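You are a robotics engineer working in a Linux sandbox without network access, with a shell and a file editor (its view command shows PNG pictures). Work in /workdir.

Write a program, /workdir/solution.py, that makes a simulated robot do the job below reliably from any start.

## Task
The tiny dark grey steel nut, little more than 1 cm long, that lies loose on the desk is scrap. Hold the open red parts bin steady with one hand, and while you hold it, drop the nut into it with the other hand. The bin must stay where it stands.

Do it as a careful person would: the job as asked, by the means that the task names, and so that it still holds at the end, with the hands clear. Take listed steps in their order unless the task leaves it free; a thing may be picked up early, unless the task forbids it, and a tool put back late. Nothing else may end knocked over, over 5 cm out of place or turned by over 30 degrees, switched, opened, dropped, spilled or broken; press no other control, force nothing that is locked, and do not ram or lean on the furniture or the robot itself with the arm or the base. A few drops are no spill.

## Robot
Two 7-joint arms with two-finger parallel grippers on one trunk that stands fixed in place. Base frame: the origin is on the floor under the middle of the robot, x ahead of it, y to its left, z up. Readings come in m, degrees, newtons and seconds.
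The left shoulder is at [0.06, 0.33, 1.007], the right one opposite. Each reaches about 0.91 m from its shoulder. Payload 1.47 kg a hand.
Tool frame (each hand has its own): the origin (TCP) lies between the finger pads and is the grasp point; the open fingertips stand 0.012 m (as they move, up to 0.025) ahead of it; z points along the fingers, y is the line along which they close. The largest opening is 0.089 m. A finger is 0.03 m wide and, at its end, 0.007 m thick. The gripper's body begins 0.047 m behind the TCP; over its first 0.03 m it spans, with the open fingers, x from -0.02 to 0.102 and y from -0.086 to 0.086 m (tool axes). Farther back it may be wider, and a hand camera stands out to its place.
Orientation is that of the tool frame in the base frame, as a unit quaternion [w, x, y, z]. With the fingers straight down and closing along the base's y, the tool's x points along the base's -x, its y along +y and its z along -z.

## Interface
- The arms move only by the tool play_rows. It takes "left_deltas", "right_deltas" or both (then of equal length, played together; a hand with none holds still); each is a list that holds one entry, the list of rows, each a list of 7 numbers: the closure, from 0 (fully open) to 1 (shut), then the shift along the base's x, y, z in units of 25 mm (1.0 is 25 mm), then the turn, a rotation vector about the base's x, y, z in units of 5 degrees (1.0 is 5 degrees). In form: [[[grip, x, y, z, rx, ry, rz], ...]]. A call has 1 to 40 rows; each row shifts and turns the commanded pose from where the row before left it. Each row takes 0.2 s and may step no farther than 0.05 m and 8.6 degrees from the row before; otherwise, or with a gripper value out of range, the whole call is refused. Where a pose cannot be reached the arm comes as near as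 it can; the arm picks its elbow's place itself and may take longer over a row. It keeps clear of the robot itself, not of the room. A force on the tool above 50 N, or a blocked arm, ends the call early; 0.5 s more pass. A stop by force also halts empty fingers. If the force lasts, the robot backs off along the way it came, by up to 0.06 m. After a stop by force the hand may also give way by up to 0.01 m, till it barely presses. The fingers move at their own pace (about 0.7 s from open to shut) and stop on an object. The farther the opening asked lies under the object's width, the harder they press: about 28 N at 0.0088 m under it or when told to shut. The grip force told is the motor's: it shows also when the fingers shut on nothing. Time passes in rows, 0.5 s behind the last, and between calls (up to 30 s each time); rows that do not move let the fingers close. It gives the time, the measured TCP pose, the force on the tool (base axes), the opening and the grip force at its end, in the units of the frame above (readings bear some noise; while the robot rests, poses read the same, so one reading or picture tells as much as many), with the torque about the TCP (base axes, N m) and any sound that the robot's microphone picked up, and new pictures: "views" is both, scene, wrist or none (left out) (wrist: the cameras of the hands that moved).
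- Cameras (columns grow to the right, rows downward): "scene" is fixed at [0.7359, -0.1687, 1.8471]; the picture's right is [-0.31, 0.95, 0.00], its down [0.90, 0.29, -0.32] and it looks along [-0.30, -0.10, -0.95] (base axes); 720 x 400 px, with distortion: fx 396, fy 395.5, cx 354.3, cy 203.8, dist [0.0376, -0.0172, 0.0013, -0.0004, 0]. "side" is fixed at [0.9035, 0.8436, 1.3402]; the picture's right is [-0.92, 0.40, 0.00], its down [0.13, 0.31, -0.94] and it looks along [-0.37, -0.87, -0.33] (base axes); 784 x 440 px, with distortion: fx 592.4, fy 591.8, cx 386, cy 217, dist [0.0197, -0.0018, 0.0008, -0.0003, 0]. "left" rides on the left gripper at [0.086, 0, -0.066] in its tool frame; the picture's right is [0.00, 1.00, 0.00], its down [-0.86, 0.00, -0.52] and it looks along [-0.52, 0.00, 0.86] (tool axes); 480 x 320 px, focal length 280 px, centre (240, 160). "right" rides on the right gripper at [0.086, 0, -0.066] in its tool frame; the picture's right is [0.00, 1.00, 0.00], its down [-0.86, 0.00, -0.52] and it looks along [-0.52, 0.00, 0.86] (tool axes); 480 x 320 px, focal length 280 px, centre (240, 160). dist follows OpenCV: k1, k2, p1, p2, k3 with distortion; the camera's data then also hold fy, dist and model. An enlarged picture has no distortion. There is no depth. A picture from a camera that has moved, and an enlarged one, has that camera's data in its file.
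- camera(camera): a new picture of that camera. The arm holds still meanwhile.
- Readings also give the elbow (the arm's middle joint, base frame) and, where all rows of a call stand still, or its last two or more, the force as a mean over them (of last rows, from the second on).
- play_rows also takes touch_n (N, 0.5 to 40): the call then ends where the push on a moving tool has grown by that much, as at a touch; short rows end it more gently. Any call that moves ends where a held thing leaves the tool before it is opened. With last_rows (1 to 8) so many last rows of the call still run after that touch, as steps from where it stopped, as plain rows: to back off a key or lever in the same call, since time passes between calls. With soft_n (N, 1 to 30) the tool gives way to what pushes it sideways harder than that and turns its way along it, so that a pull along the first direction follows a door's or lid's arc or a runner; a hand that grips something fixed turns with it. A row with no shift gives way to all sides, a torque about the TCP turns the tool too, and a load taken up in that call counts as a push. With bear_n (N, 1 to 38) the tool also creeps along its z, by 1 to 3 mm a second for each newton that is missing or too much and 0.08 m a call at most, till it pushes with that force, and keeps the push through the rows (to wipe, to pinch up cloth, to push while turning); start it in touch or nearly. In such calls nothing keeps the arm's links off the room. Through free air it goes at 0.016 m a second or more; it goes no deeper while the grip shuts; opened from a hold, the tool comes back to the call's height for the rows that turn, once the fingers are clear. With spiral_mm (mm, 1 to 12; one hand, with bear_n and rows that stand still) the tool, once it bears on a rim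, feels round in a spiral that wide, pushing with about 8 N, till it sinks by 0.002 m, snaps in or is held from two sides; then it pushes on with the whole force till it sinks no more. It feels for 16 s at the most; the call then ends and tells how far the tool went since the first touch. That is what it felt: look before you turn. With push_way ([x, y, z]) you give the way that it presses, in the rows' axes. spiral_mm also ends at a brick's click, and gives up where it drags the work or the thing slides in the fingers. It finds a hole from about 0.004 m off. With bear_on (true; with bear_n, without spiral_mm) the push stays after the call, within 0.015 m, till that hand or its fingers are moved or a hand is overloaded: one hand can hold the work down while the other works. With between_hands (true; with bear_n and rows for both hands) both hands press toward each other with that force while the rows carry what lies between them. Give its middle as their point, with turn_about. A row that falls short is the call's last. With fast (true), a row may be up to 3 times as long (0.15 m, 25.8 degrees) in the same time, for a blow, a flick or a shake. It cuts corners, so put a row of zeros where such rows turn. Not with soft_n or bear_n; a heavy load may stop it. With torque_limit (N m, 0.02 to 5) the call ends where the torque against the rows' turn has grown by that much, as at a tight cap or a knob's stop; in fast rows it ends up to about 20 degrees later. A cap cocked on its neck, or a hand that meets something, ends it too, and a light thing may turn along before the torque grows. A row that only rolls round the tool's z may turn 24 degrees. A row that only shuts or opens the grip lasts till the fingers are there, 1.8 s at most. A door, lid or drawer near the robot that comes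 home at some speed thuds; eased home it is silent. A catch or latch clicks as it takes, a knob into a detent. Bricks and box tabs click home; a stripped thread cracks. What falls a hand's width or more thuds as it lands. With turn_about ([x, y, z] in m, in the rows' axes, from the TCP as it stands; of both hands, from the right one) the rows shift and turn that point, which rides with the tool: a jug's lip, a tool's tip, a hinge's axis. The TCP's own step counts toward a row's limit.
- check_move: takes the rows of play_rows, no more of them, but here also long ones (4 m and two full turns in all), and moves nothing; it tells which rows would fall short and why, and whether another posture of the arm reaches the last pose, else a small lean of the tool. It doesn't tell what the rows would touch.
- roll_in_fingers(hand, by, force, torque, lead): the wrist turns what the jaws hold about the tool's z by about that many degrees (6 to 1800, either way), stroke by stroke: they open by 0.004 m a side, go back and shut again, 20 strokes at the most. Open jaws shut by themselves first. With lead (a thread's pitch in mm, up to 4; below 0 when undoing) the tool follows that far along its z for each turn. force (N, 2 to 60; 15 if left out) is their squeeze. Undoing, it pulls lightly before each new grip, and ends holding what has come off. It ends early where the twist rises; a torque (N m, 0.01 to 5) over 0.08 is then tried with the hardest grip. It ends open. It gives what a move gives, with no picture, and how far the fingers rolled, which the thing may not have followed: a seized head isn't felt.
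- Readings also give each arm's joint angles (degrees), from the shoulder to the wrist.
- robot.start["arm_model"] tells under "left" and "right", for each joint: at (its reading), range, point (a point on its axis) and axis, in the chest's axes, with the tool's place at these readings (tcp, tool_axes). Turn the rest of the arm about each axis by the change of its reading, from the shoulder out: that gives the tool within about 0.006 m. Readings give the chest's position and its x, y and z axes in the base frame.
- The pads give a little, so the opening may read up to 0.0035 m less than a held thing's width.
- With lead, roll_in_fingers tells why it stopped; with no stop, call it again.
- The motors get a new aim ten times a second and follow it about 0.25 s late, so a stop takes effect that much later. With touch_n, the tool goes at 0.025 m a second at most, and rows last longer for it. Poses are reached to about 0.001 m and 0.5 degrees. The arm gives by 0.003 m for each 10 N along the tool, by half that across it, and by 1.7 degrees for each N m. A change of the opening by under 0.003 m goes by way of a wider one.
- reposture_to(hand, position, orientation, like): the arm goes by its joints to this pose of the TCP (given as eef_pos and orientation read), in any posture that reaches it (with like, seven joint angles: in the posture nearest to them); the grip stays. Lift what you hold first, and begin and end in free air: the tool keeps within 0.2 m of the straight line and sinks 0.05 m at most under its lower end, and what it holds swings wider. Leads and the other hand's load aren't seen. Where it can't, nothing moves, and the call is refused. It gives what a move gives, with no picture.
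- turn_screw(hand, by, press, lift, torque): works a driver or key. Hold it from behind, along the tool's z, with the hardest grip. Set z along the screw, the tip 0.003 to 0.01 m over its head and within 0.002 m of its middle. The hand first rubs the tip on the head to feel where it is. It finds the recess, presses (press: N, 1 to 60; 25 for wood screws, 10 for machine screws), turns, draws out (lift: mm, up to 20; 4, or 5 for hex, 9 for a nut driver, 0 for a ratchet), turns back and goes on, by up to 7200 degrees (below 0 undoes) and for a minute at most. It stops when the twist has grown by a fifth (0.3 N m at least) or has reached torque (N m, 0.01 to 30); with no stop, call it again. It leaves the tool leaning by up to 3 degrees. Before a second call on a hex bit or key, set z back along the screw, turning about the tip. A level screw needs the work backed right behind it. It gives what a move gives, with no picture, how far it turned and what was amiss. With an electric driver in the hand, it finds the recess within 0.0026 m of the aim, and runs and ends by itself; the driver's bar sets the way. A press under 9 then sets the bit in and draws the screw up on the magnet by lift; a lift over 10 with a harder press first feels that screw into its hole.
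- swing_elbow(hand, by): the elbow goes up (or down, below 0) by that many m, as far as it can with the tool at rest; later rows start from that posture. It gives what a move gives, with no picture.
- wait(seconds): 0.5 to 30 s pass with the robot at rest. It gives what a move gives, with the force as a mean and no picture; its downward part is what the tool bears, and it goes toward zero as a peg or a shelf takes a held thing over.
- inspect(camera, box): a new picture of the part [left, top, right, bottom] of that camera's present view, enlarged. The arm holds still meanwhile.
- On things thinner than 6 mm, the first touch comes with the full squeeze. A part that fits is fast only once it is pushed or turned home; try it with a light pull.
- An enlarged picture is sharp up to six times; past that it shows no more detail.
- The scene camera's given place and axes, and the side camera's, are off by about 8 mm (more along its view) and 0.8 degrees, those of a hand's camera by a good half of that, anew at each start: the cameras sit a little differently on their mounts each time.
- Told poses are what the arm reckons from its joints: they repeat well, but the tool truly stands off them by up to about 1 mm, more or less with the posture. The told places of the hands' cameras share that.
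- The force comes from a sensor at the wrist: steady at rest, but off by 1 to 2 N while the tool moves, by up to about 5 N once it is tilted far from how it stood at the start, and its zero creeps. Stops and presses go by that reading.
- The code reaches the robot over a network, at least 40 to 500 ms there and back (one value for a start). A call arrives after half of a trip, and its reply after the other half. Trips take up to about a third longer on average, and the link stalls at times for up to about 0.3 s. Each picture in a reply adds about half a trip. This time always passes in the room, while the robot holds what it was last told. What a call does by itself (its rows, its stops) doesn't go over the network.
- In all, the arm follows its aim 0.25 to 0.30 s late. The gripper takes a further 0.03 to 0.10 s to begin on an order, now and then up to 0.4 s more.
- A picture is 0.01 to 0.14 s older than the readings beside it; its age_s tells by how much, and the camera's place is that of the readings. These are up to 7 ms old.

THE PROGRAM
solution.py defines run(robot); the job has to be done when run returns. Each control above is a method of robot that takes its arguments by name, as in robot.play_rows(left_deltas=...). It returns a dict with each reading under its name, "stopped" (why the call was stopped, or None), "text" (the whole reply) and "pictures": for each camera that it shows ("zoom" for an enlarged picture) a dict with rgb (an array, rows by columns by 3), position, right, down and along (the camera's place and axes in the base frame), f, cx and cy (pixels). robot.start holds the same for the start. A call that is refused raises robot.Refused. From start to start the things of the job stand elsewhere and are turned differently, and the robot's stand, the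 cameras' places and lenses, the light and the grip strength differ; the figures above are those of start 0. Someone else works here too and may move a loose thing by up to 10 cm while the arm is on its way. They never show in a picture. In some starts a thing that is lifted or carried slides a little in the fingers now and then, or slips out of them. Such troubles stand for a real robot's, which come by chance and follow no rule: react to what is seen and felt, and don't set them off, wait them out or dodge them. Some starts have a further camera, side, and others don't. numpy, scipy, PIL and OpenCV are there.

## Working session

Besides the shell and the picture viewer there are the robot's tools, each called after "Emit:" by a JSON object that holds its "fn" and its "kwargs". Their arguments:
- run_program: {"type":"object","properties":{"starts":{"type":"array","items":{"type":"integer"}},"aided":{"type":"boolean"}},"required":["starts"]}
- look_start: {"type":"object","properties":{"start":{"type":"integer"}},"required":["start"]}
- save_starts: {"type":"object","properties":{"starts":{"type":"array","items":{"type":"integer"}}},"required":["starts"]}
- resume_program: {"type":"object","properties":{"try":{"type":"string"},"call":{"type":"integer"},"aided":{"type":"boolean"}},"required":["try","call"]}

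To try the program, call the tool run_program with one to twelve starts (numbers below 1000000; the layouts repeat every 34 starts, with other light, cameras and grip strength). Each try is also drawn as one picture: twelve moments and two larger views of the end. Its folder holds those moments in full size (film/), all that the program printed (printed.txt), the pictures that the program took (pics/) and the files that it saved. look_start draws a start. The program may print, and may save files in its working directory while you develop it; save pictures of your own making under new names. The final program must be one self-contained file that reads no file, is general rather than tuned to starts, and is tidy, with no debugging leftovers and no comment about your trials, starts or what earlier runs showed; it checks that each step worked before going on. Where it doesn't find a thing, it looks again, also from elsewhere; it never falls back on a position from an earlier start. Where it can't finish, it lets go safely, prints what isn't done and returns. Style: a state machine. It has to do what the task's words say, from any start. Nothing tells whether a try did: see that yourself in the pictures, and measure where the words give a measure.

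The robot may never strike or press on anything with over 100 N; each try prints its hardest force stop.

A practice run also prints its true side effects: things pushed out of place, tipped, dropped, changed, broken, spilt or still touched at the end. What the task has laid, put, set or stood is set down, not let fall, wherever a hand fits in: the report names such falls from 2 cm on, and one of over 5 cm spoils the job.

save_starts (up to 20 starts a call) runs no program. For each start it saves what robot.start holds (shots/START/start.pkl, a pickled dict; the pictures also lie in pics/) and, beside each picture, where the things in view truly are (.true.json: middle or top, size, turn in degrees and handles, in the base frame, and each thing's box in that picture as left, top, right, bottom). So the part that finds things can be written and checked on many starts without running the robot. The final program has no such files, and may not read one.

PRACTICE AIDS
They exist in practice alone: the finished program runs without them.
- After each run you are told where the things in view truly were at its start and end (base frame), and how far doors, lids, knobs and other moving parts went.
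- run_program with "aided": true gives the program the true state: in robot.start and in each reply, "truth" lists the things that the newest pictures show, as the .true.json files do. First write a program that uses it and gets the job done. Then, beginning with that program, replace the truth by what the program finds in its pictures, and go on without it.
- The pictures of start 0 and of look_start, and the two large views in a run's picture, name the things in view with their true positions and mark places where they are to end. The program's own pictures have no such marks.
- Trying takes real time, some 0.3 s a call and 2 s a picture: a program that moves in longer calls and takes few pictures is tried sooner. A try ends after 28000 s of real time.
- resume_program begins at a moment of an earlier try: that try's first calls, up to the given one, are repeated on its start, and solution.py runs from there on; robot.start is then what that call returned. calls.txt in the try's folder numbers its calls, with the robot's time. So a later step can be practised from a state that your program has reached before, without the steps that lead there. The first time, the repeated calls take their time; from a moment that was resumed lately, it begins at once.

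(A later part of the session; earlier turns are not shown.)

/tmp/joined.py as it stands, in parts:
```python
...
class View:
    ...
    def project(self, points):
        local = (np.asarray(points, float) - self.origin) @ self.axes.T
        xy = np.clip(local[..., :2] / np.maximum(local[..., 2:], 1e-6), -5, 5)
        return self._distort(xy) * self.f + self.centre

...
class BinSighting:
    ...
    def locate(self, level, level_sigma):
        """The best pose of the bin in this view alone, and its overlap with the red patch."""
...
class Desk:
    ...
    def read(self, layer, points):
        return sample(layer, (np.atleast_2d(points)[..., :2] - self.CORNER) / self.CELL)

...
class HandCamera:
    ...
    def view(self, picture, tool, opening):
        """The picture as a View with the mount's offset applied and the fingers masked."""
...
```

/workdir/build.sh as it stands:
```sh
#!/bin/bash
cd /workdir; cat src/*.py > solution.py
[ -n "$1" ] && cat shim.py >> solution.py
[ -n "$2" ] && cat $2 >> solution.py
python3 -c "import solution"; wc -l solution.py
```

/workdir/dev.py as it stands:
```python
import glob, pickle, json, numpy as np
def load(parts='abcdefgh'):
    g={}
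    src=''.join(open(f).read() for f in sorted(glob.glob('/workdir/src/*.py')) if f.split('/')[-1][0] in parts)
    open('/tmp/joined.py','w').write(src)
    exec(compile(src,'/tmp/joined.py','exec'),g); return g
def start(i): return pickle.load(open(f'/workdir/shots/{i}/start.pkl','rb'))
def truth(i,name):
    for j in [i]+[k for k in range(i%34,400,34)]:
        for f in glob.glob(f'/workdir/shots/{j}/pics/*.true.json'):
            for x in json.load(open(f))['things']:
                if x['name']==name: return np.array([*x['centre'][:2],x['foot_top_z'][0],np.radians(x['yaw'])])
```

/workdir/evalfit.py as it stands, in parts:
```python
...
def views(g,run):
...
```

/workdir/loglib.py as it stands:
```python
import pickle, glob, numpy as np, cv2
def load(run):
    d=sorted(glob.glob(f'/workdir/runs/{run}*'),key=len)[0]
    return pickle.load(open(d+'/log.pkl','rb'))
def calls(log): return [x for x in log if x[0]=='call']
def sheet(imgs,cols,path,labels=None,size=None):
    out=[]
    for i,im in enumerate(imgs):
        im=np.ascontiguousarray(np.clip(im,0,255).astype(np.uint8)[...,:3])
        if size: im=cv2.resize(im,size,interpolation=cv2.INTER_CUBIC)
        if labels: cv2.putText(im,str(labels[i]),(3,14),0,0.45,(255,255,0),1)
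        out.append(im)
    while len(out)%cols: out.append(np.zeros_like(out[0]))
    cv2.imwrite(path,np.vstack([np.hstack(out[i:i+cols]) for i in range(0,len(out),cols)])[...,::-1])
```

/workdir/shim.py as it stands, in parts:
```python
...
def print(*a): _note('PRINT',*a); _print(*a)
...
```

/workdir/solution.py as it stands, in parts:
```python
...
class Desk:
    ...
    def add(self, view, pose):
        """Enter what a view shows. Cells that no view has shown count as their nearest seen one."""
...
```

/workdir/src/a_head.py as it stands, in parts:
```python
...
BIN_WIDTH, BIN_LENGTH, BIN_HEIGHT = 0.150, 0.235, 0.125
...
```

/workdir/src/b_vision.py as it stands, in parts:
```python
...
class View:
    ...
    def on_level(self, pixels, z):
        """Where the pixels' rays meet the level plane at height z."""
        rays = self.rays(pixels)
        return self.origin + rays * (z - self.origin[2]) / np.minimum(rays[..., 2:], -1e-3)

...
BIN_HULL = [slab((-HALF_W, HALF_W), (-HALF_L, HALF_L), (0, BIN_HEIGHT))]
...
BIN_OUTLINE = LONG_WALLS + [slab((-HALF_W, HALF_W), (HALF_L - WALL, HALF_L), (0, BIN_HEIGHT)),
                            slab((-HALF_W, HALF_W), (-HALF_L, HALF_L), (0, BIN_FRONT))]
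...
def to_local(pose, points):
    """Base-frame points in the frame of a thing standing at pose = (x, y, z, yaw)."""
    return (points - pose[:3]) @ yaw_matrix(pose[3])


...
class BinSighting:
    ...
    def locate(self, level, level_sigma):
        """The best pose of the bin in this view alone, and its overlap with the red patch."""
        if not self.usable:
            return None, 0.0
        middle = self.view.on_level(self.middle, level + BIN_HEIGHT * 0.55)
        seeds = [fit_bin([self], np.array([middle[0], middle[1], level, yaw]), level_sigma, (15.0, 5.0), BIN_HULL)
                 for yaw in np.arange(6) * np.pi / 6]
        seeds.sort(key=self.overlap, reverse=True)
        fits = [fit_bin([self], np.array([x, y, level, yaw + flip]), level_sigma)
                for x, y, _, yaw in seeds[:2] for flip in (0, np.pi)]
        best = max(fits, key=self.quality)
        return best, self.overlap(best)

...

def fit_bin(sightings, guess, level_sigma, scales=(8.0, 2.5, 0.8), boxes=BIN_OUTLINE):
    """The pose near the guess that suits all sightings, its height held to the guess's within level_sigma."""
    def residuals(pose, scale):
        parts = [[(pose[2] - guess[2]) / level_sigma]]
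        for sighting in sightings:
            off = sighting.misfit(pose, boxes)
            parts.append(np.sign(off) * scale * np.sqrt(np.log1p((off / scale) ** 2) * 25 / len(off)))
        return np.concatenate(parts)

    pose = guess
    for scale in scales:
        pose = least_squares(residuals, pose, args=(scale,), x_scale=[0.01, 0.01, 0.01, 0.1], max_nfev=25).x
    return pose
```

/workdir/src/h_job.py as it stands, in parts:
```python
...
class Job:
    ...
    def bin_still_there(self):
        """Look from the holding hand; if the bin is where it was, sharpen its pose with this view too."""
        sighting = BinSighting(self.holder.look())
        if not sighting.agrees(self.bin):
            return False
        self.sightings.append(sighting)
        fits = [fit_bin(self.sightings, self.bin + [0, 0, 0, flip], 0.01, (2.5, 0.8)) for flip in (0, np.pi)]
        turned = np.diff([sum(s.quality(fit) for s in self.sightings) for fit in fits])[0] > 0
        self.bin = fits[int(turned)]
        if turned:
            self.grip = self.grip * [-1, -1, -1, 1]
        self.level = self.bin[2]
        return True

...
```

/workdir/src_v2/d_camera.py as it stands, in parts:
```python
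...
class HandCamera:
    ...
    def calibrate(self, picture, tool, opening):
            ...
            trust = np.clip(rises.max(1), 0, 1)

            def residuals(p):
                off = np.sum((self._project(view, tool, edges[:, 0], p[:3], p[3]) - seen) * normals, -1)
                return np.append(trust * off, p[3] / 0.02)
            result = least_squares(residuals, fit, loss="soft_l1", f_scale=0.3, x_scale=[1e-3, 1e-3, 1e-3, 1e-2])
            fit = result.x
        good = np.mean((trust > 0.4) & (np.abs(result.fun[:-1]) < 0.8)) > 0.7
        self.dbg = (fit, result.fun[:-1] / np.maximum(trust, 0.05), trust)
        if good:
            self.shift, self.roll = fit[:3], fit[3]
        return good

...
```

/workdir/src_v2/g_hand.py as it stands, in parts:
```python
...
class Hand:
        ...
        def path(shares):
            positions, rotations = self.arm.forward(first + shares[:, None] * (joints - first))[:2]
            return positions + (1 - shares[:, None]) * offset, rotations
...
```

```bash
cd /workdir && cat evalfit.py; cat > t_binfit.py <<'E'
"""bin fit error after each look, for logged runs; draws the looks of the last run"""
import sys; sys.path.insert(0,'/workdir')
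import dev; from evalfit import *
g=dev.load()
import glob
names=[d.split('/')[-1] for a in sys.argv[1:] for d in sorted(glob.glob(f'/workdir/runs/{a}*'))]
for name in names:
    st,log=load(name); V=views(g,name)
    T=[q for q in st['truth'] if q['name']=='reject bin'][0]; t=np.array([*T['centre'][:2],.75,np.radians(T['yaw'])])
    n=0; rng=[]
    for x in log:
        if x[0]=='call': n+=1
        if x[0]=='note' and x[1].startswith('>> sight_bin'): rng=[n]
        if x[0]=='state' and x[1]=='hold_bin': rng.append(n); break
    sel=[v for v in V if rng[0]<=v['n']<=rng[1] and v['kind']=='camera']
    S=[];out=[];ims=[]
    for v in sel:
        s=g['BinSighting'](v['view']); S.append(s)
        pose=s.locate(.75,.03)[0] if len(S)==1 else g['fit_bin'](S,pose,0.01,(2.5,0.8))
        d=g['to_local'](t,pose[:3])*1000; out.append(f"({d[0]:+.1f} {d[1]:+.1f} {d[2]:+.1f} {np.degrees(g['wrap'](pose[3]-t[3])):+.1f})")
        im=v['view'].rgb.copy()
        for p,c in ((t,(0,255,0)),(pose,(0,255,255))):
            for e in g['BOX_EDGES']:
                P=g['to_base'](p,(np.linspace(e[0],e[1],60)+[0,0,1])*[.075,.1175,.0625]); P=P[(P-v['view'].origin)@v['view'].axes[2]>0.02]
                for q in v['view'].project(P).astype(int): cv2.circle(im,tuple(q.tolist()),0,c,1)
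        for q in v['view'].project(v['view'].origin+s.edge).astype(int): cv2.circle(im,tuple(q.tolist()),1,(255,0,255),1)
        ims.append(im)
    print(name,*out)
sheet(ims,2,'/tmp/a.png',None,(720,480))
E
python3 t_binfit.py 012_start29 012_start33
```

```text
"""views(run): calibrated hand views with the nut's truth"""
from loglib import *
from scipy.spatial.transform import Rotation
def views(g,run):
    st,log=load(run); R=dict(st); out=[]; n=-1; nut=None
    cams=[x for x in log if x[0]=='state'][-1][2]['cams']
    for x in log:
        if x[0]!='call': continue
        n+=1; _,name,k,r=x
        R.update({a:b for a,b in r.items() if a.startswith(('left_','right_'))})
        t=[t for t in r.get('truth',[]) if t['name']=='slot nut']
        if name in('camera','inspect') and k['camera'] in('left','right'):
            s=k['camera']; cam=g['HandCamera'](); cam.shift,cam.roll=cams[s]
            tool=(np.array(R[s+'_eef_pos']),Rotation.from_quat(np.roll(R[s+'_orientation'],-1)).as_matrix())
            out.append(dict(n=n,kind=name,side=s,view=cam.view(list(r['pictures'].values())[0],tool,R[s+'_opening']),truth=t[0] if t else None,opening=R[s+'_opening'],tool=tool))
    return out
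def crop(g,v,p,poses=(),half=0.016,size=200):
    c=v.project(p+[0,0,.003]); s=v.f[0]/np.linalg.norm(p-v.origin)*half; k=size/(2*s)
    M=np.array([[k,0,size/2-k*c[0]],[0,k,size/2-k*c[1]]]); im=v.rgb.copy(); im[v.hidden,2]+=60
    im=cv2.warpAffine(np.clip(im,0,255),M,(size,size),flags=cv2.INTER_CUBIC).clip(0,255).astype(np.uint8)
    for pose,col in poses:
        for a,b in g['seen_edges'](v,pose,g['NUT_RESTING'][0])[0]:
            cv2.line(im,tuple((M@[*a,1]).astype(int)),tuple((M@[*b,1]).astype(int)),col,1)
    return im
012_start29 (-2.0 -0.9 -1.6 -0.5) (-1.6 -5.5 -1.5 -0.7) (+0.5 -5.6 -0.0 -0.4) (+0.5 -5.1 +0.2 -0.3)
012_start33 (-0.8 -0.6 -0.7 -0.6) (-1.0 -0.8 -0.2 -0.5) (-1.1 -0.8 -0.3 -0.6) (-1.2 -8.7 -0.3 -0.5)
```

View /tmp/a.png

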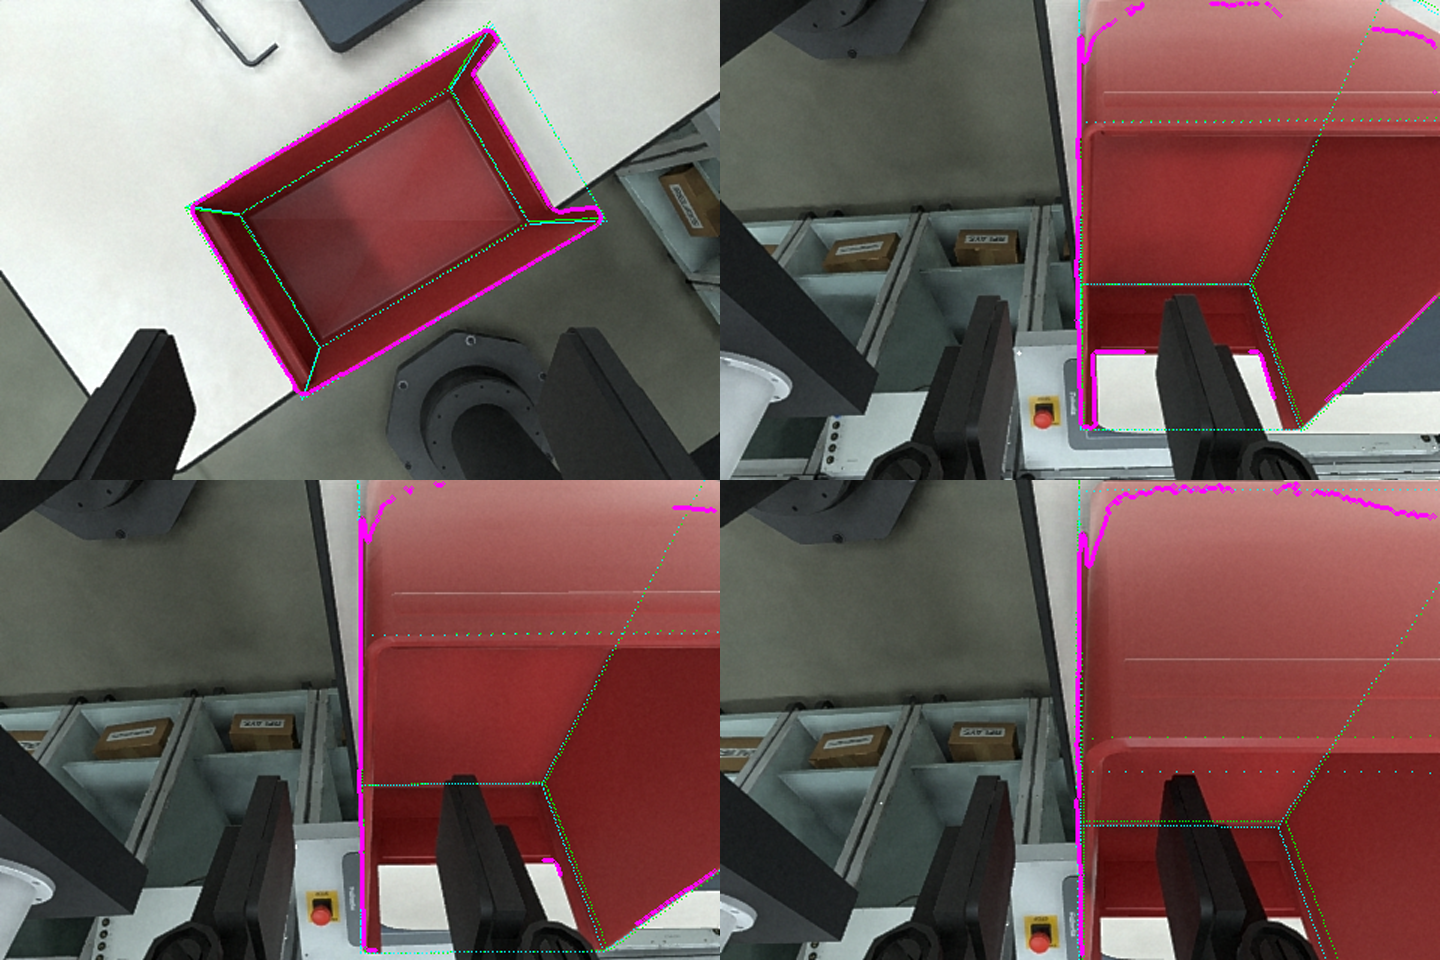

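```bash
cd /workdir && python3 t_binfit.py 007 008 009 010 011 012_start2[18] 012_start31 012_start29
```

```text
007_start0 (-1.0 -1.5 -1.0 +0.0) (-0.4 -1.4 -1.9 +0.3) (+0.8 -1.4 -1.2 -0.4) (+0.9 -1.4 -1.3 -0.3)
007_start10 (-2.4 -0.5 -3.0 -0.0) (-1.0 +0.7 -5.8 +0.5) (-0.7 +0.6 -6.0 +0.5) (-0.6 +0.6 -6.1 +0.5)
007_start13 (+0.4 -1.1 +0.9 +0.6) (-1.0 +1.0 -3.7 +0.4) (-1.7 +0.7 -3.4 +0.8) (-1.7 +0.4 -3.3 +0.9)
007_start16 (-0.6 -0.5 -0.7 -0.6) (-0.2 -0.5 -0.8 -0.5) (-0.0 -0.5 -0.7 -0.9) (-0.0 -0.5 -0.7 -0.7)
007_start19 (-1.1 -0.6 +0.9 -0.3) (+0.4 -1.2 +2.3 -0.5) (+0.5 -1.1 +1.7 -0.4) (+0.6 -1.1 +1.6 -0.4)
007_start22 (+1.3 +1.0 -1.6 -0.2) (+1.2 -0.1 +0.0 +0.3) (-2.1 +0.9 -1.4 +0.0) (-1.7 +0.7 -1.1 +0.2)
007_start30 (+1.7 -2.1 +0.6 +0.6) (+0.1 -1.2 -2.2 +0.9) (-0.1 -1.3 -2.1 +0.9) (-0.3 -1.3 -2.1 +0.8)
007_start32 (+0.7 -0.4 -1.3 +0.1) (+0.1 -0.6 -0.5 +0.2) (+0.0 -0.6 -0.6 +0.1) (+0.0 -0.6 -0.7 +0.1)
008_start2 (+0.1 +1.1 -2.5 +0.4) (+0.2 +0.6 -0.9 +0.4) (+0.9 +0.1 +0.1 +0.3) (+0.6 +0.2 -0.2 +0.1)
008_start3 (+1.2 -0.7 -1.7 -0.0) (+1.0 -0.7 -1.9 -0.0) (+0.8 -0.8 -2.0 +0.2) (+0.8 -0.8 -1.5 +0.2)
008_start30 (+1.4 -1.9 -0.3 +0.5) (+0.2 -1.9 -1.7 +0.7) (-0.1 -2.0 -1.8 +0.8) (-0.2 -2.1 -1.8 +0.9)
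008_start4 (+0.6 +1.3 -2.2 +0.6) (+0.8 +1.2 -2.3 +0.5) (+1.1 +1.2 -2.6 +0.5) (+1.1 +1.1 -2.3 +0.6)
008_start5 (-1.6 -0.6 -1.5 -0.5) (-1.7 -1.4 +0.1 -0.7) (-1.7 -1.4 +0.0 -0.7) (-1.8 -5.1 +0.1 -0.7)
008_start7 (-1.1 +0.3 -0.2 -0.7) (-0.6 -0.8 -0.8 -0.6) (-0.6 -0.8 -0.9 -0.6) (-0.4 -0.8 -0.8 -0.6)
008_start8 (-0.3 +1.5 -1.5 +0.0) (-0.5 +1.4 -1.5 -0.1) (-0.7 +1.1 -1.1 -0.4) (-0.9 -16.6 -1.5 -0.4)
008_start9 (+1.0 -4.3 -0.4 +0.4) (+0.8 -4.4 -1.6 +0.4) (+0.9 -4.6 -2.3 +0.7) (+1.0 -5.3 -2.3 +0.8)
009_start11 (-0.2 +0.3 -0.4 +0.0) (+0.0 +0.3 -0.8 +0.3) (+0.1 +0.2 -0.6 +0.3) (+0.1 +0.2 -0.6 +0.4)
009_start12 (-0.7 +0.8 -0.7 -0.5) (-0.5 +0.7 -1.0 -0.3) (-0.3 +0.7 -1.0 -0.2) (-0.3 +0.7 -1.0 -0.3)
009_start14 (+1.8 +0.6 -2.3 +0.5) (+1.4 +0.0 -0.9 +0.7) (-0.3 +0.1 -1.7 +0.9) (-0.5 +0.1 -1.7 +0.7)
009_start15 (+0.1 +0.3 +0.3 -0.3) (-0.5 +2.8 -0.3 -0.7) (-0.7 +3.4 +0.1 -0.7) (-0.8 +3.7 +0.2 -0.7)
009_start18 (-1.3 +0.1 -2.2 -0.0) (-1.7 -6.1 -2.0 +0.1) (-2.5 -6.3 -2.0 -0.1) (-2.4 -6.3 -2.0 -0.2)
009_start20 (+0.8 +1.0 -1.8 -0.5) (+0.6 +1.1 -0.9 -0.3) (+0.3 +1.2 -0.6 -0.4) (+0.3 +1.2 -0.7 -0.4)
009_start21 (-0.1 +1.0 -1.7 -0.1) (+0.1 +1.0 -1.4 -0.1) (+0.4 +1.1 -1.4 -0.1) (+0.5 +1.0 -1.3 -0.2)
009_start23 (+0.5 +0.7 -2.1 -0.3) (+0.5 +0.9 -1.7 -0.1) (+0.5 +0.9 -1.9 -0.1) (+0.4 +0.9 -1.8 -0.0)
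010_start14 (+2.2 +0.5 -2.3 +0.5) (+1.6 -0.3 -0.6 +0.7) (-0.1 -0.3 -1.3 +0.8) (-0.3 -0.3 -1.3 +0.7)
010_start20 (+0.7 +1.1 -1.5 -0.5) (+0.5 +1.2 -0.7 -0.4) (+0.3 +1.2 -0.5 -0.4) (+0.2 +1.2 -0.6 -0.4)
010_start24 (+0.5 +1.7 -0.3 -0.5) (+0.9 +1.6 -0.7 -0.4) (+0.6 +1.6 -0.9 -0.4) (+0.5 +1.6 -0.9 -0.3)
010_start25 (-0.1 +0.5 -0.5 +0.3) (+0.3 +0.5 -1.3 +0.1) (+0.7 +0.5 -1.2 +0.2) (+0.5 +0.4 -1.3 +0.2)
010_start26 (+0.6 +0.8 -0.8 +0.4) (+0.2 -6.0 -0.6 +0.4) (-0.3 -6.2 -0.5 -0.0) (-0.2 -5.9 -0.5 -0.2)
010_start27 (-0.6 +0.4 -3.2 -0.6) (-0.7 -6.3 -1.7 -0.5) (-0.6 -6.1 -0.7 -0.5) (-0.5 -6.4 -0.7 -0.3)
011_start14 (+2.0 +0.5 -2.2 +0.5) (+1.5 -0.0 -0.9 +0.7) (-0.7 -0.0 -1.4 +0.8) (-0.7 -0.1 -1.4 +0.7)
011_start20 (+0.7 +1.1 -1.6 -0.4) (+0.6 +1.2 -0.9 -0.3) (+0.4 +1.2 -0.7 -0.2) (+0.4 +1.1 -0.8 -0.1)
012_start21 (-0.0 +1.2 -1.8 -0.2) (-0.0 +1.3 -1.8 -0.2) (-0.0 +1.3 -1.8 -0.4) (-0.0 +1.3 -1.8 -0.4)
012_start28 (+0.4 +0.4 -0.4 -0.2) (+0.5 +0.3 -0.4 -0.2) (+0.5 +0.2 -0.4 -0.2) (+0.6 +0.2 -0.6 -0.0)
012_start31 (+1.1 -1.2 -1.6 +0.0) (+0.7 -1.3 -0.9 -0.0) (+0.4 -1.3 -0.8 +0.1) (+0.3 -1.3 -0.9 +0.1)
012_start29 (-2.0 -0.9 -1.6 -0.5) (-1.6 -5.5 -1.5 -0.7) (+0.5 -5.6 -0.0 -0.4) (+0.5 -5.1 +0.2 -0.3)
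```

```bash
cd /workdir && python3 - <<'E'
import re
p='src/b_vision.py'; s=open(p).read()
old=s[s.index('        middle = self.view.on_level(self.middle, level + BIN_HEIGHT * 0.55)'):s.index('        best = max(fits, key=self.quality)')]
new='''        middle, freedom = self.view.on_level(self.middle, level + BIN_HEIGHT * 0.55), (np.inf, np.inf, level_sigma)
        seeds = [fit_bin([self], np.array([middle[0], middle[1], level, yaw]), freedom, (15.0, 5.0), BIN_HULL)
                 for yaw in np.arange(6) * np.pi / 6]
        seeds.sort(key=self.overlap, reverse=True)
        fits = [fit_bin([self], np.array([x, y, level, yaw + flip]), freedom)
                for x, y, _, yaw in seeds[:2] for flip in (0, np.pi)]
'''
s=s.replace(old,new)
s=s.replace('''def fit_bin(sightings, guess, level_sigma, scales=(8.0, 2.5, 0.8), boxes=BIN_OUTLINE):
    """The pose near the guess that suits all sightings, its height held to the guess's within level_sigma."""
    def residuals(pose, scale):
        parts = [[(pose[2] - guess[2]) / level_sigma]]''','''def fit_bin(sightings, guess, freedom, scales=(8.0, 2.5, 0.8), boxes=BIN_OUTLINE):
    """The pose that suits all sightings, held to the guess within the freedom given (across, along, up)."""
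    def residuals(pose, scale):
        parts = [to_local(guess, pose[:3]) / freedom]''')
open(p,'w').write(s)
p='src/h_job.py'; s=open(p).read()
s=s.replace('''        """Look from the holding hand; if the bin is where it was, sharpen its pose with this view too."""''','''        """Look from the holding hand; if the bin is where it was, sharpen its pose with this view too.
        From so near, the end walls show too pale to tell its place lengthwise."""''')
s=s.replace('''        fits = [fit_bin(self.sightings, self.bin + [0, 0, 0, flip], 0.01, (2.5, 0.8)) for flip in (0, np.pi)]''','''        fits = [fit_bin(self.sightings, self.bin + [0, 0, 0, flip], (0.01, 0.0001, 0.01), (2.5, 0.8))
                for flip in (0, np.pi)]''')
open(p,'w').write(s)
E
sed -i "s/g\['fit_bin'\](S,pose,0.01,(2.5,0.8))/g['fit_bin'](S,pose,(0.01,0.0001,0.01),(2.5,0.8))/" t_binfit.py; python3 t_binfit.py 007 008 009 010_start2[4-7] 012
```

```text
007_start0 (-1.0 -1.5 -1.0 +0.0) (-0.4 -1.5 -1.9 +0.3) (+0.8 -1.5 -1.2 -0.4) (+0.9 -1.5 -1.3 -0.3)
007_start10 (-2.4 -0.5 -3.0 -0.0) (-1.1 -0.4 -4.7 +0.7) (-0.7 -0.4 -7.7 +0.5) (-0.6 -0.4 -7.8 +0.4)
007_start13 (+0.4 -1.1 +0.9 +0.6) (-0.8 -1.1 -3.4 +0.3) (-1.7 -1.1 -3.2 +0.8) (-1.7 -1.1 -3.2 +0.9)
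007_start16 (-0.6 -0.5 -0.7 -0.6) (-0.2 -0.5 -0.8 -0.5) (+0.0 -0.5 -0.7 -0.8) (-0.0 -0.5 -0.7 -0.7)
007_start19 (-1.1 -0.6 +0.9 -0.3) (+0.1 -0.6 +0.4 -0.6) (+0.5 -0.7 +0.2 -0.4) (+0.5 -0.7 +0.3 -0.4)
007_start22 (+1.3 +1.0 -1.6 -0.2) (+1.2 +1.0 -0.2 +0.4) (-2.1 +1.0 -1.4 +0.0) (-1.7 +1.0 -1.1 +0.1)
007_start30 (+1.7 -2.1 +0.6 +0.6) (+0.2 -2.1 -2.0 +1.0) (-0.1 -2.1 -2.0 +0.9) (-0.2 -2.1 -2.0 +0.8)
007_start32 (+0.7 -0.4 -1.3 +0.1) (+0.2 -0.4 -0.5 +0.2) (+0.0 -0.4 -0.7 +0.1) (+0.0 -0.4 -0.7 +0.1)
008_start2 (+0.1 +1.1 -2.5 +0.4) (+0.2 +1.1 -1.2 +0.4) (+0.9 +1.1 -0.1 +0.3) (+0.6 +1.1 -0.4 +0.1)
008_start3 (+1.2 -0.7 -1.7 -0.0) (+1.0 -0.7 -1.9 -0.0) (+0.8 -0.7 -2.0 +0.2) (+0.8 -0.7 -1.4 +0.2)
008_start30 (+1.4 -1.9 -0.3 +0.5) (+0.2 -1.9 -1.7 +0.7) (-0.1 -1.9 -1.7 +0.8) (-0.2 -1.9 -1.8 +0.9)
008_start4 (+0.6 +1.3 -2.2 +0.6) (+0.8 +1.3 -2.2 +0.5) (+1.1 +1.3 -2.5 +0.5) (+1.1 +1.3 -2.2 +0.6)
008_start5 (-1.6 -0.6 -1.5 -0.5) (-1.7 -0.6 -0.0 -0.7) (-1.7 -0.6 -0.1 -0.7) (-1.8 -0.6 +0.0 -0.6)
008_start7 (-1.1 +0.3 -0.2 -0.7) (-0.4 +0.3 -0.1 -0.5) (-0.6 +0.2 -3.2 -0.6) (-0.4 +0.2 -3.2 -0.6)
008_start8 (-0.3 +1.5 -1.5 +0.0) (-0.5 +1.5 -1.6 -0.1) (-0.7 +1.5 -1.3 -0.4) (-0.7 +1.5 -1.2 -0.6)
008_start9 (+1.0 -4.3 -0.4 +0.4) (+0.8 -4.3 -1.6 +0.4) (+0.8 -4.3 -2.2 +0.6) (+1.0 -4.3 -2.3 +0.8)
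009_start11 (-0.2 +0.3 -0.4 +0.0) (+0.0 +0.3 -0.8 +0.3) (+0.1 +0.3 -0.6 +0.3) (+0.1 +0.3 -0.6 +0.4)
009_start12 (-0.7 +0.8 -0.7 -0.5) (-0.5 +0.8 -1.0 -0.3) (-0.3 +0.8 -1.0 -0.2) (-0.3 +0.8 -1.0 -0.3)
009_start14 (+1.8 +0.6 -2.3 +0.5) (+1.4 +0.6 -1.1 +0.7) (-0.3 +0.6 -1.7 +0.9) (-0.5 +0.6 -1.8 +0.7)
009_start15 (+0.1 +0.3 +0.3 -0.3) (-0.4 +0.4 -0.0 -0.3) (-0.7 +0.4 +0.2 -0.6) (-0.7 +0.4 +0.1 -0.6)
009_start18 (-1.3 +0.1 -2.2 -0.0) (-1.6 +0.1 -2.0 +0.1) (-2.3 +0.1 -1.8 -0.2) (-2.4 +0.0 -1.7 -0.4)
009_start20 (+0.8 +1.0 -1.8 -0.5) (+0.6 +1.0 -0.9 -0.3) (+0.3 +1.0 -0.6 -0.4) (+0.3 +1.0 -0.7 -0.4)
009_start21 (-0.1 +1.0 -1.7 -0.1) (+0.1 +1.0 -1.4 -0.1) (+0.4 +1.0 -1.4 -0.1) (+0.5 +1.0 -1.3 -0.2)
009_start23 (+0.5 +0.7 -2.1 -0.3) (+0.5 +0.7 -1.9 -0.1) (+0.5 +0.7 -2.1 -0.0) (+0.4 +0.7 -2.0 -0.0)
010_start24 (+0.5 +1.7 -0.3 -0.5) (+0.9 +1.7 -0.7 -0.4) (+0.6 +1.7 -0.9 -0.3) (+0.5 +1.7 -0.9 -0.3)
010_start25 (-0.1 +0.5 -0.5 +0.3) (+0.3 +0.5 -1.3 +0.1) (+0.7 +0.5 -1.2 +0.2) (+0.5 +0.5 -1.3 +0.2)
010_start26 (+0.6 +0.8 -0.8 +0.4) (+0.3 +0.8 -0.8 +0.4) (-0.0 +0.8 -0.7 +0.1) (+0.0 +0.8 -0.6 -0.1)
010_start27 (-0.6 +0.4 -3.2 -0.6) (-0.5 +0.4 -2.3 -0.5) (-0.4 +0.4 -1.1 -0.5) (-0.3 +0.3 -1.0 -0.4)
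012_start21 (-0.0 +1.2 -1.8 -0.2) (-0.0 +1.2 -1.8 -0.2) (-0.0 +1.2 -1.7 -0.4) (-0.0 +1.2 -1.7 -0.4)
012_start28 (+0.4 +0.4 -0.4 -0.2) (+0.5 +0.4 -0.4 -0.2) (+0.5 +0.4 -0.4 -0.2) (+0.6 +0.4 -0.6 -0.0)
012_start29 (-2.0 -0.9 -1.6 -0.5) (-1.6 -0.9 -1.9 -0.6) (-0.9 -0.9 -1.2 -1.0) (-0.0 -1.0 +2.8 -0.5)
012_start31 (+1.1 -1.2 -1.6 +0.0) (+0.7 -1.2 -0.9 -0.0) (+0.4 -1.2 -0.8 +0.1) (+0.3 -1.2 -0.9 +0.1)
012_start33 (-0.8 -0.6 -0.7 -0.6) (-1.0 -0.6 -0.2 -0.5) (-1.1 -0.6 -0.3 -0.6) (-1.1 -0.6 -0.2 -0.6)
```

```bash
cd /workdir && sed -i "s/(0.01,0.0001,0.01)/(0.01,0.0001,0.0003)/" t_binfit.py; python3 t_binfit.py 007 008 009 010_start2[4-7] 012
```

```text
007_start0 (-1.0 -1.5 -1.0 +0.0) (-0.3 -1.5 -1.3 +0.2) (+0.8 -1.5 -1.2 -0.4) (+0.9 -1.5 -1.2 -0.3)
007_start10 (-2.4 -0.5 -3.0 -0.0) (-1.2 -0.4 -3.0 +0.7) (-0.6 -0.4 -3.1 +0.6) (-0.4 -0.4 -3.2 +0.5)
007_start13 (+0.4 -1.1 +0.9 +0.6) (-0.5 -1.1 +0.9 +0.2) (-1.3 -1.1 +0.7 +0.7) (-1.4 -1.1 +0.5 +0.8)
007_start16 (-0.6 -0.5 -0.7 -0.6) (-0.2 -0.5 -0.7 -0.5) (+0.0 -0.5 -0.7 -0.8) (-0.0 -0.5 -0.7 -0.7)
007_start19 (-1.1 -0.6 +0.9 -0.3) (+0.2 -0.7 +0.9 -0.6) (+0.5 -0.7 +0.8 -0.4) (+0.5 -0.7 +0.8 -0.4)
007_start22 (+1.3 +1.0 -1.6 -0.2) (+1.2 +1.0 -1.5 +0.4) (-2.2 +1.0 -1.4 -0.0) (-1.8 +1.0 -1.3 +0.1)
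007_start30 (+1.7 -2.1 +0.6 +0.6) (+0.7 -2.1 +0.4 +1.2) (+0.1 -2.1 +0.1 +1.0) (-0.1 -2.1 -0.3 +0.8)
007_start32 (+0.7 -0.4 -1.3 +0.1) (+0.3 -0.4 -1.1 +0.2) (+0.1 -0.4 -0.9 +0.1) (+0.1 -0.4 -0.8 +0.1)
008_start2 (+0.1 +1.1 -2.5 +0.4) (+0.2 +1.1 -2.4 +0.4) (+0.8 +1.1 -2.3 +0.3) (+0.5 +1.1 -2.1 +0.2)
008_start3 (+1.2 -0.7 -1.7 -0.0) (+1.0 -0.7 -1.8 -0.0) (+0.8 -0.7 -1.8 +0.2) (+0.8 -0.7 -1.7 +0.2)
008_start30 (+1.4 -1.9 -0.3 +0.5) (+0.4 -1.9 -0.5 +0.8) (-0.1 -1.9 -0.8 +0.8) (-0.3 -1.9 -1.2 +0.8)
008_start4 (+0.6 +1.3 -2.2 +0.6) (+0.8 +1.3 -2.2 +0.4) (+1.1 +1.3 -2.3 +0.5) (+1.1 +1.3 -2.3 +0.6)
008_start5 (-1.6 -0.6 -1.5 -0.5) (-1.7 -0.6 -1.4 -0.7) (-1.6 -0.6 -1.1 -0.6) (-1.7 -0.6 -0.9 -0.6)
008_start7 (-1.1 +0.3 -0.2 -0.7) (-0.5 +0.3 -0.2 -0.5) (-0.6 +0.2 -0.3 -0.6) (-0.4 +0.2 -0.4 -0.6)
008_start8 (-0.3 +1.5 -1.5 +0.0) (-0.5 +1.5 -1.5 -0.1) (-0.6 +1.5 -1.5 -0.4) (-0.7 +1.5 -1.4 -0.6)
008_start9 (+1.0 -4.3 -0.4 +0.4) (+0.8 -4.3 -0.5 +0.4) (+0.8 -4.3 -0.7 +0.6) (+0.9 -4.3 -0.8 +0.8)
009_start11 (-0.2 +0.3 -0.4 +0.0) (+0.1 +0.3 -0.5 +0.3) (+0.1 +0.3 -0.6 +0.3) (+0.1 +0.3 -0.6 +0.4)
009_start12 (-0.7 +0.8 -0.7 -0.5) (-0.5 +0.8 -0.8 -0.3) (-0.3 +0.8 -0.9 -0.2) (-0.3 +0.8 -1.0 -0.3)
009_start14 (+1.8 +0.6 -2.3 +0.5) (+1.5 +0.6 -2.2 +0.7) (-0.3 +0.6 -2.1 +0.9) (-0.5 +0.6 -2.0 +0.7)
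009_start15 (+0.1 +0.3 +0.3 -0.3) (-0.5 +0.4 +0.3 -0.3) (-0.7 +0.4 +0.2 -0.6) (-0.7 +0.4 +0.2 -0.6)
009_start18 (-1.3 +0.1 -2.2 -0.0) (-1.6 +0.1 -2.2 +0.1) (-2.3 +0.1 -2.1 -0.2) (-2.3 +0.1 -2.0 -0.3)
009_start20 (+0.8 +1.0 -1.8 -0.5) (+0.5 +1.0 -1.6 -0.3) (+0.2 +1.0 -1.3 -0.3) (+0.2 +1.0 -1.1 -0.4)
009_start21 (-0.1 +1.0 -1.7 -0.1) (+0.2 +1.0 -1.6 -0.1) (+0.4 +1.0 -1.6 -0.1) (+0.5 +1.0 -1.4 -0.2)
009_start23 (+0.5 +0.7 -2.1 -0.3) (+0.5 +0.7 -2.1 -0.1) (+0.5 +0.7 -2.1 -0.0) (+0.4 +0.7 -2.1 -0.0)
010_start24 (+0.5 +1.7 -0.3 -0.5) (+0.9 +1.7 -0.4 -0.4) (+0.7 +1.7 -0.6 -0.4) (+0.5 +1.7 -0.7 -0.3)
010_start25 (-0.1 +0.5 -0.5 +0.3) (+0.3 +0.5 -0.7 +0.1) (+0.7 +0.5 -0.9 +0.2) (+0.5 +0.5 -1.1 +0.2)
010_start26 (+0.6 +0.8 -0.8 +0.4) (+0.3 +0.8 -0.8 +0.4) (-0.0 +0.8 -0.7 +0.1) (+0.0 +0.8 -0.7 -0.1)
010_start27 (-0.6 +0.4 -3.2 -0.6) (-0.5 +0.4 -3.1 -0.5) (-0.5 +0.4 -3.0 -0.5) (-0.4 +0.4 -2.9 -0.4)
012_start21 (-0.0 +1.2 -1.8 -0.2) (-0.0 +1.2 -1.8 -0.2) (-0.0 +1.2 -1.8 -0.4) (-0.0 +1.2 -1.8 -0.4)
012_start28 (+0.4 +0.4 -0.4 -0.2) (+0.5 +0.4 -0.4 -0.2) (+0.5 +0.4 -0.4 -0.2) (+0.6 +0.4 -0.5 -0.0)
012_start29 (-2.0 -0.9 -1.6 -0.5) (-1.6 -0.9 -1.7 -0.7) (-1.0 -0.9 -1.6 -1.0) (-0.8 -1.0 -1.5 -0.9)
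012_start31 (+1.1 -1.2 -1.6 +0.0) (+0.7 -1.2 -1.4 -0.0) (+0.4 -1.2 -1.3 +0.1) (+0.3 -1.2 -1.2 +0.1)
012_start33 (-0.8 -0.6 -0.7 -0.6) (-1.0 -0.6 -0.6 -0.5) (-1.1 -0.6 -0.5 -0.5) (-1.0 -0.6 -0.4 -0.5)
```

```bash
cd /workdir && python3 - <<'E'
p='src/h_job.py'; s=open(p).read()
s=s.replace('''        From so near, the end walls show too pale to tell its place lengthwise."""''','''        From so near, a view tells where the wall runs but little about its ends or its height."""''')
s=s.replace("(0.01, 0.0001, 0.01), (2.5, 0.8))","(0.01, 0.0001, 0.0003), (2.5, 0.8))")
open(p,'w').write(s)
p='src/d_camera.py'; s=open(p).read()
s=s.replace("        self.dbg = (fit, result.fun[:-1] / np.maximum(trust, 0.05), trust)\n","")
open(p,'w').write(s)
E
cat > t_slips.py <<'E'
"""real slips: where the nut was last held and where it ended"""
import sys,glob
from loglib import *
for a in sys.argv[1:]:
  for d in sorted(glob.glob(f'/workdir/runs/{a}*')):
    name=d.split('/')[-1]
    try: st,log=load(name)
    except Exception: continue
    R=dict(st); pend=None; t0=0; holder='left'; forced=False
    for x in log:
        if x[0]=='state': holder=x[2]['holder']; B=x[2]['bin']
        if x[0]=='note' and 'let go at' in x[1]: forced=True
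        if x[0]=='note' and x[1].startswith('>> carry_nut'): t0=R.get('clock')
        if x[0]=='note' and x[1].startswith('>> nut_lost'):
            pk='right' if holder=='left' else 'left'; q=np.roll(R[pk+'_orientation'],-1)
            from scipy.spatial.transform import Rotation
            pend=(np.array(R[pk+'_eef_pos'])+.025*Rotation.from_quat(q).as_matrix()[:,2],R['clock'],forced); forced=False
        if x[0]=='call':
            R.update(x[3])
            for q in x[3].get('truth',[]):
                if q['name']=='slot nut' and pend and q['centre'][2]<.79 and x[1] in('camera','inspect'):
                    c=np.array(q['centre']); l=(c[:2]-B[:2])@np.array([[np.cos(B[3]),-np.sin(B[3])],[np.sin(B[3]),np.cos(B[3])]])
                    db=np.linalg.norm(np.maximum(np.abs(l)-[.075,.1175],0))
                    print(name,'forced' if pend[2] else 'REAL',f'dt={pend[1]-t0:.1f}','tips',pend[0].round(3),'landed',c,f'apart {np.linalg.norm(c[:2]-pend[0][:2]):.3f} from bin {db:.3f}'); pend=None
    if pend: print(name,'never seen again',pend)
E
python3 t_slips.py 00[5-9] 01
```

```text
005_start1 REAL dt=6.0 tips [ 0.656 -0.247  0.912] landed [ 0.651 -0.303  0.753] apart 0.056 from bin 0.208
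005_start1 REAL dt=4.6 tips [ 0.619 -0.     0.923] landed [ 0.613 -0.002  0.757] apart 0.006 from bin 0.000
006_start1 REAL dt=4.9 tips [ 0.694 -0.219  0.91 ] landed [ 0.699 -0.191  0.753] apart 0.028 from bin 0.113
006_start6 REAL dt=8.1 tips [0.652 0.127 0.931] landed [0.674 0.132 0.76 ] apart 0.023 from bin 0.000
007_start0 REAL dt=4.3 tips [ 0.656 -0.345  0.918] landed [ 0.637 -0.443  0.753] apart 0.100 from bin 0.285
007_start16 REAL dt=3.2 tips [ 0.795 -0.428  0.889] landed [ 0.818 -0.439  0.753] apart 0.026 from bin 0.480
007_start16 REAL dt=7.0 tips [0.622 0.048 0.933] landed [0.618 0.052 0.757] apart 0.006 from bin 0.000
007_start30 REAL dt=4.0 tips [ 0.661 -0.289  0.948] landed [ 0.601 -0.348  0.753] apart 0.084 from bin 0.018
008_start2 REAL dt=13.0 tips [ 0.631 -0.017  0.846] landed [ 0.63  -0.019  0.757] apart 0.002 from bin 0.000
008_start4 REAL dt=9.3 tips [ 0.629 -0.227  0.913] landed [ 0.626 -0.235  0.753] apart 0.008 from bin 0.014
008_start4 REAL dt=10.5 tips [ 0.623 -0.191  0.917] landed [ 0.624 -0.19   0.757] apart 0.002 from bin 0.000
009_start11 forced dt=12.5 tips [ 0.641 -0.228  0.933] landed [ 0.654 -0.27   0.753] apart 0.044 from bin 0.053
009_start11 REAL dt=14.0 tips [ 0.623 -0.125  0.868] landed [ 0.662 -0.126  0.757] apart 0.039 from bin 0.000
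009_start12 forced dt=9.7 tips [ 0.592 -0.288  0.933] landed [ 0.587 -0.285  0.753] apart 0.006 from bin 0.015
009_start14 forced dt=10.0 tips [ 0.656 -0.154  0.942] landed [ 0.599 -0.167  0.753] apart 0.058 from bin 0.003
009_start15 forced dt=13.6 tips [0.561 0.01  0.934] landed [0.532 0.091 0.758] apart 0.086 from bin 0.000
009_start18 forced dt=8.9 tips [ 0.62  -0.169  0.948] landed [ 0.587 -0.196  0.753] apart 0.042 from bin 0.038
009_start18 REAL dt=12.6 tips [ 0.627 -0.111  0.915] landed [ 0.616 -0.122  0.757] apart 0.015 from bin 0.000
009_start20 forced dt=10.3 tips [ 0.618 -0.278  0.933] landed [0.078 0.079 0.143] apart 0.647 from bin 0.527
009_start21 forced dt=15.3 tips [ 0.575 -0.175  0.93 ] landed [ 0.663 -0.166  0.753] apart 0.089 from bin 0.016
009_start23 forced dt=18.4 tips [ 0.55  -0.169  0.932] landed [ 0.641 -0.176  0.753] apart 0.091 from bin 0.007
009_start23 REAL dt=7.5 tips [ 0.592 -0.247  0.913] landed [ 0.703 -0.195  0.753] apart 0.123 from bin 0.044
010_start14 forced dt=10.0 tips [ 0.654 -0.155  0.894] landed [ 0.644 -0.15   0.753] apart 0.011 from bin 0.008
010_start20 forced dt=10.8 tips [ 0.613 -0.277  0.894] landed [-0.496 -0.618  0.004] apart 1.161 from bin 1.086
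010_start24 forced dt=10.9 tips [ 0.577 -0.25   0.895] landed [ 0.545 -0.241  0.753] apart 0.033 from bin 0.013
010_start25 forced dt=9.4 tips [ 0.609 -0.193  0.894] landed [ 0.574 -0.182  0.753] apart 0.037 from bin 0.003
010_start26 forced dt=14.2 tips [ 0.642 -0.262  0.894] landed [ 0.641 -0.26   0.753] apart 0.002 from bin 0.008
010_start27 forced dt=9.9 tips [ 0.618 -0.01   0.894] landed [ 0.619 -0.008  0.753] apart 0.002 from bin 0.006
010_start27 REAL dt=116.5 tips [ 0.614 -0.076  0.889] landed [ 0.615 -0.075  0.753] apart 0.002 from bin 0.073
010_start27 REAL dt=10.6 tips [0.63  0.047 0.894] landed [0.626 0.037 0.757] apart 0.011 from bin 0.000
011_start14 forced dt=9.9 tips [ 0.655 -0.154  0.893] landed [ 0.656 -0.163  0.754] apart 0.009 from bin 0.024
011_start20 forced dt=10.3 tips [ 0.615 -0.278  0.894] landed [ 0.582 -0.275  0.754] apart 0.033 from bin 0.016
012_start21 forced dt=77.9 tips [ 0.767 -0.273  0.888] landed [ 0.638 -0.274  0.753] apart 0.129 from bin 0.117
012_start28 REAL dt=8.9 tips [0.66  0.044 0.892] landed [0.659 0.039 0.757] apart 0.005 from bin 0.000
012_start31 forced dt=70.8 tips [ 0.773 -0.165  0.889] landed [ 0.762 -0.164  0.779] apart 0.011 from bin 0.206
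012_start33 forced dt=88.5 tips [ 0.445 -0.348  0.89 ] landed [ 0.442 -0.359  0.003] apart 0.011 from bin 0.186
```

```bash
cd /workdir && ./build.sh && awk 'length>120 {print FILENAME":"FNR": "length": "$0}' src/*.py; python3 - <<'E'
import ast,re,collections
src=open('/workdir/solution.py').read(); t=ast.parse(src)
names=collections.Counter(re.findall(r'[A-Za-z_][A-Za-z_0-9]*',src))
defs=set()
for n in ast.walk(t):
    if isinstance(n,(ast.FunctionDef,ast.ClassDef)): defs.add(n.name)
    if isinstance(n,ast.Name) and isinstance(n.ctx,ast.Store): defs.add(n.id)
    if isinstance(n,ast.Attribute) and isinstance(n.ctx,ast.Store): defs.add(n.attr)
    if isinstance(n,ast.alias): defs.add(n.asname or n.name)
print('once:',[d for d in defs if names[d]<2])
loads=collections.Counter(n.attr for n in ast.walk(t) if isinstance(n,ast.Attribute) and isinstance(n.ctx,ast.Load))
print('attr never read:',{n.attr for n in ast.walk(t) if isinstance(n,ast.Attribute) and isinstance(n.ctx,ast.Store) and not loads[n.attr]})
for f in ast.walk(t):
    if isinstance(f,ast.FunctionDef):
        st={n.id for n in ast.walk(f) if isinstance(n,ast.Name) and isinstance(n.ctx,ast.Store)}|{a.arg for a in f.args.args}
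        ld={n.id for n in ast.walk(f) if isinstance(n,ast.Name) and isinstance(n.ctx,ast.Load)}
        u=st-ld-{'_','self'}
        if u: print(f.name,u)
E
```

```text
1640 solution.py
src/a_head.py:21: 122: NUT_RESTING = ((NUT_LENGTH, NUT_WIDTH, NUT_BLOCK), (NUT_LENGTH, NUT_BLOCK, NUT_WIDTH), (NUT_WIDTH, NUT_BLOCK, NUT_LENGTH))
src/b_vision.py:150: 125:     return np.any([(np.abs(to_local(pose, ways) - middle) < half + 0.005).all(-1) for middle, half in BIN_OBSTACLE], (0, -1))
src/c_nut.py:108: 122:     a, b, c = (cv2.GaussianBlur(counted * product, (0, 0), span / 3) for product in (down ** 2, right ** 2, down * right))
src/c_nut.py:190: 128:     return over_bin(pose, rim, -2 * WALL) & (to_local(pose, rim)[..., 1] < HALF_L - LEDGE - WALL) & over_bin(pose, floor, -WALL)
src/c_nut.py:236: 122:         self.distance = ndimage.distance_transform_edt(self.bare[nearest_cells(self.seen)]).astype(np.float32) * self.CELL
src/c_nut.py:245: 121:         found = find_specks(view, bare, pose[2])[:3] + sharp_spots(view, surface, bare | shade | behind_bin, pose[2])[:3]
src/e_arm.py:102: 121:         return np.linalg.norm(positions - WRIST_LENGTH * rotations[..., 2] - self.shoulder, axis=-1) < self.length + 0.08
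src/e_arm.py:138: 129:         return 1.5 * shortfall(self.slack(joints), 0.03) + shortfall(np.pi - np.abs(joints[:, 6]), 0.9) + 0.3 * joints[:, 4] ** 2
src/f_plan.py:43: 123:             kept.bin_gap = np.minimum(kept.bin_gap, gap_to_bin(place_balls(balls, kept.backed(back), kept.rotation), pose))
src/f_plan.py:88: 125:     options = Options(position=tips - tip_ahead(NUT_OPENING) * rotation[..., 2], rotation=rotation, cost=cost, height=height)
src/f_plan.py:89: 138:     options = options[arm.may_reach(options.position, options.rotation) & over_bin(pose, tips - DROP_APPROACH * rotation[..., 2], -0.015)]
src/f_plan.py:122: 121:         options.cost = options.cost + np.sum(lengths * (1 + weight * fall_risk(way[:, 1:], pose, desk, arm.shoulder)), 1)
src/f_plan.py:144: 122:     cost = (2.5 * np.sin(2 * skew) ** 2 + 0.4 * np.sin(skew) ** 2 + 2.5 * lean ** 2 + 0.5 * (lean != 0) + 0.8 * (lean < 0)
src/f_plan.py:173: 127:     options = Options(position=position - behind[:, None] * away, rotation=rotation, further=np.minimum(0.010 - behind, 0.010),
src/h_job.py:124: 124:         places = [(-np.linalg.norm(place - centre), place) for place in self.desk.open_places() if self.within_reach(place)]
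src/h_job.py:183: 123:                 spots += [point for point in raised_spots(views, self.level) if np.linalg.norm(point - self.fell_at) < 0.15
src/h_job.py:194: 121:         """Look from the picking hand, if the bin isn't in the way; if the nut is about where it was, update its pose."""
src/h_job.py:200: 123:         pose, clearness = fit_nut(self.picker.look_closely(view, point, 0.04), point, self.nut[3] + np.radians([-8, 0, 8]))
src/h_job.py:486: 124:         for step in (self.put_nut_back, lambda: self.park(self.picker), self.let_go_of_bin, lambda: self.park(self.holder)):
once: ['__getitem__', '__len__']
attr never read: set()
```

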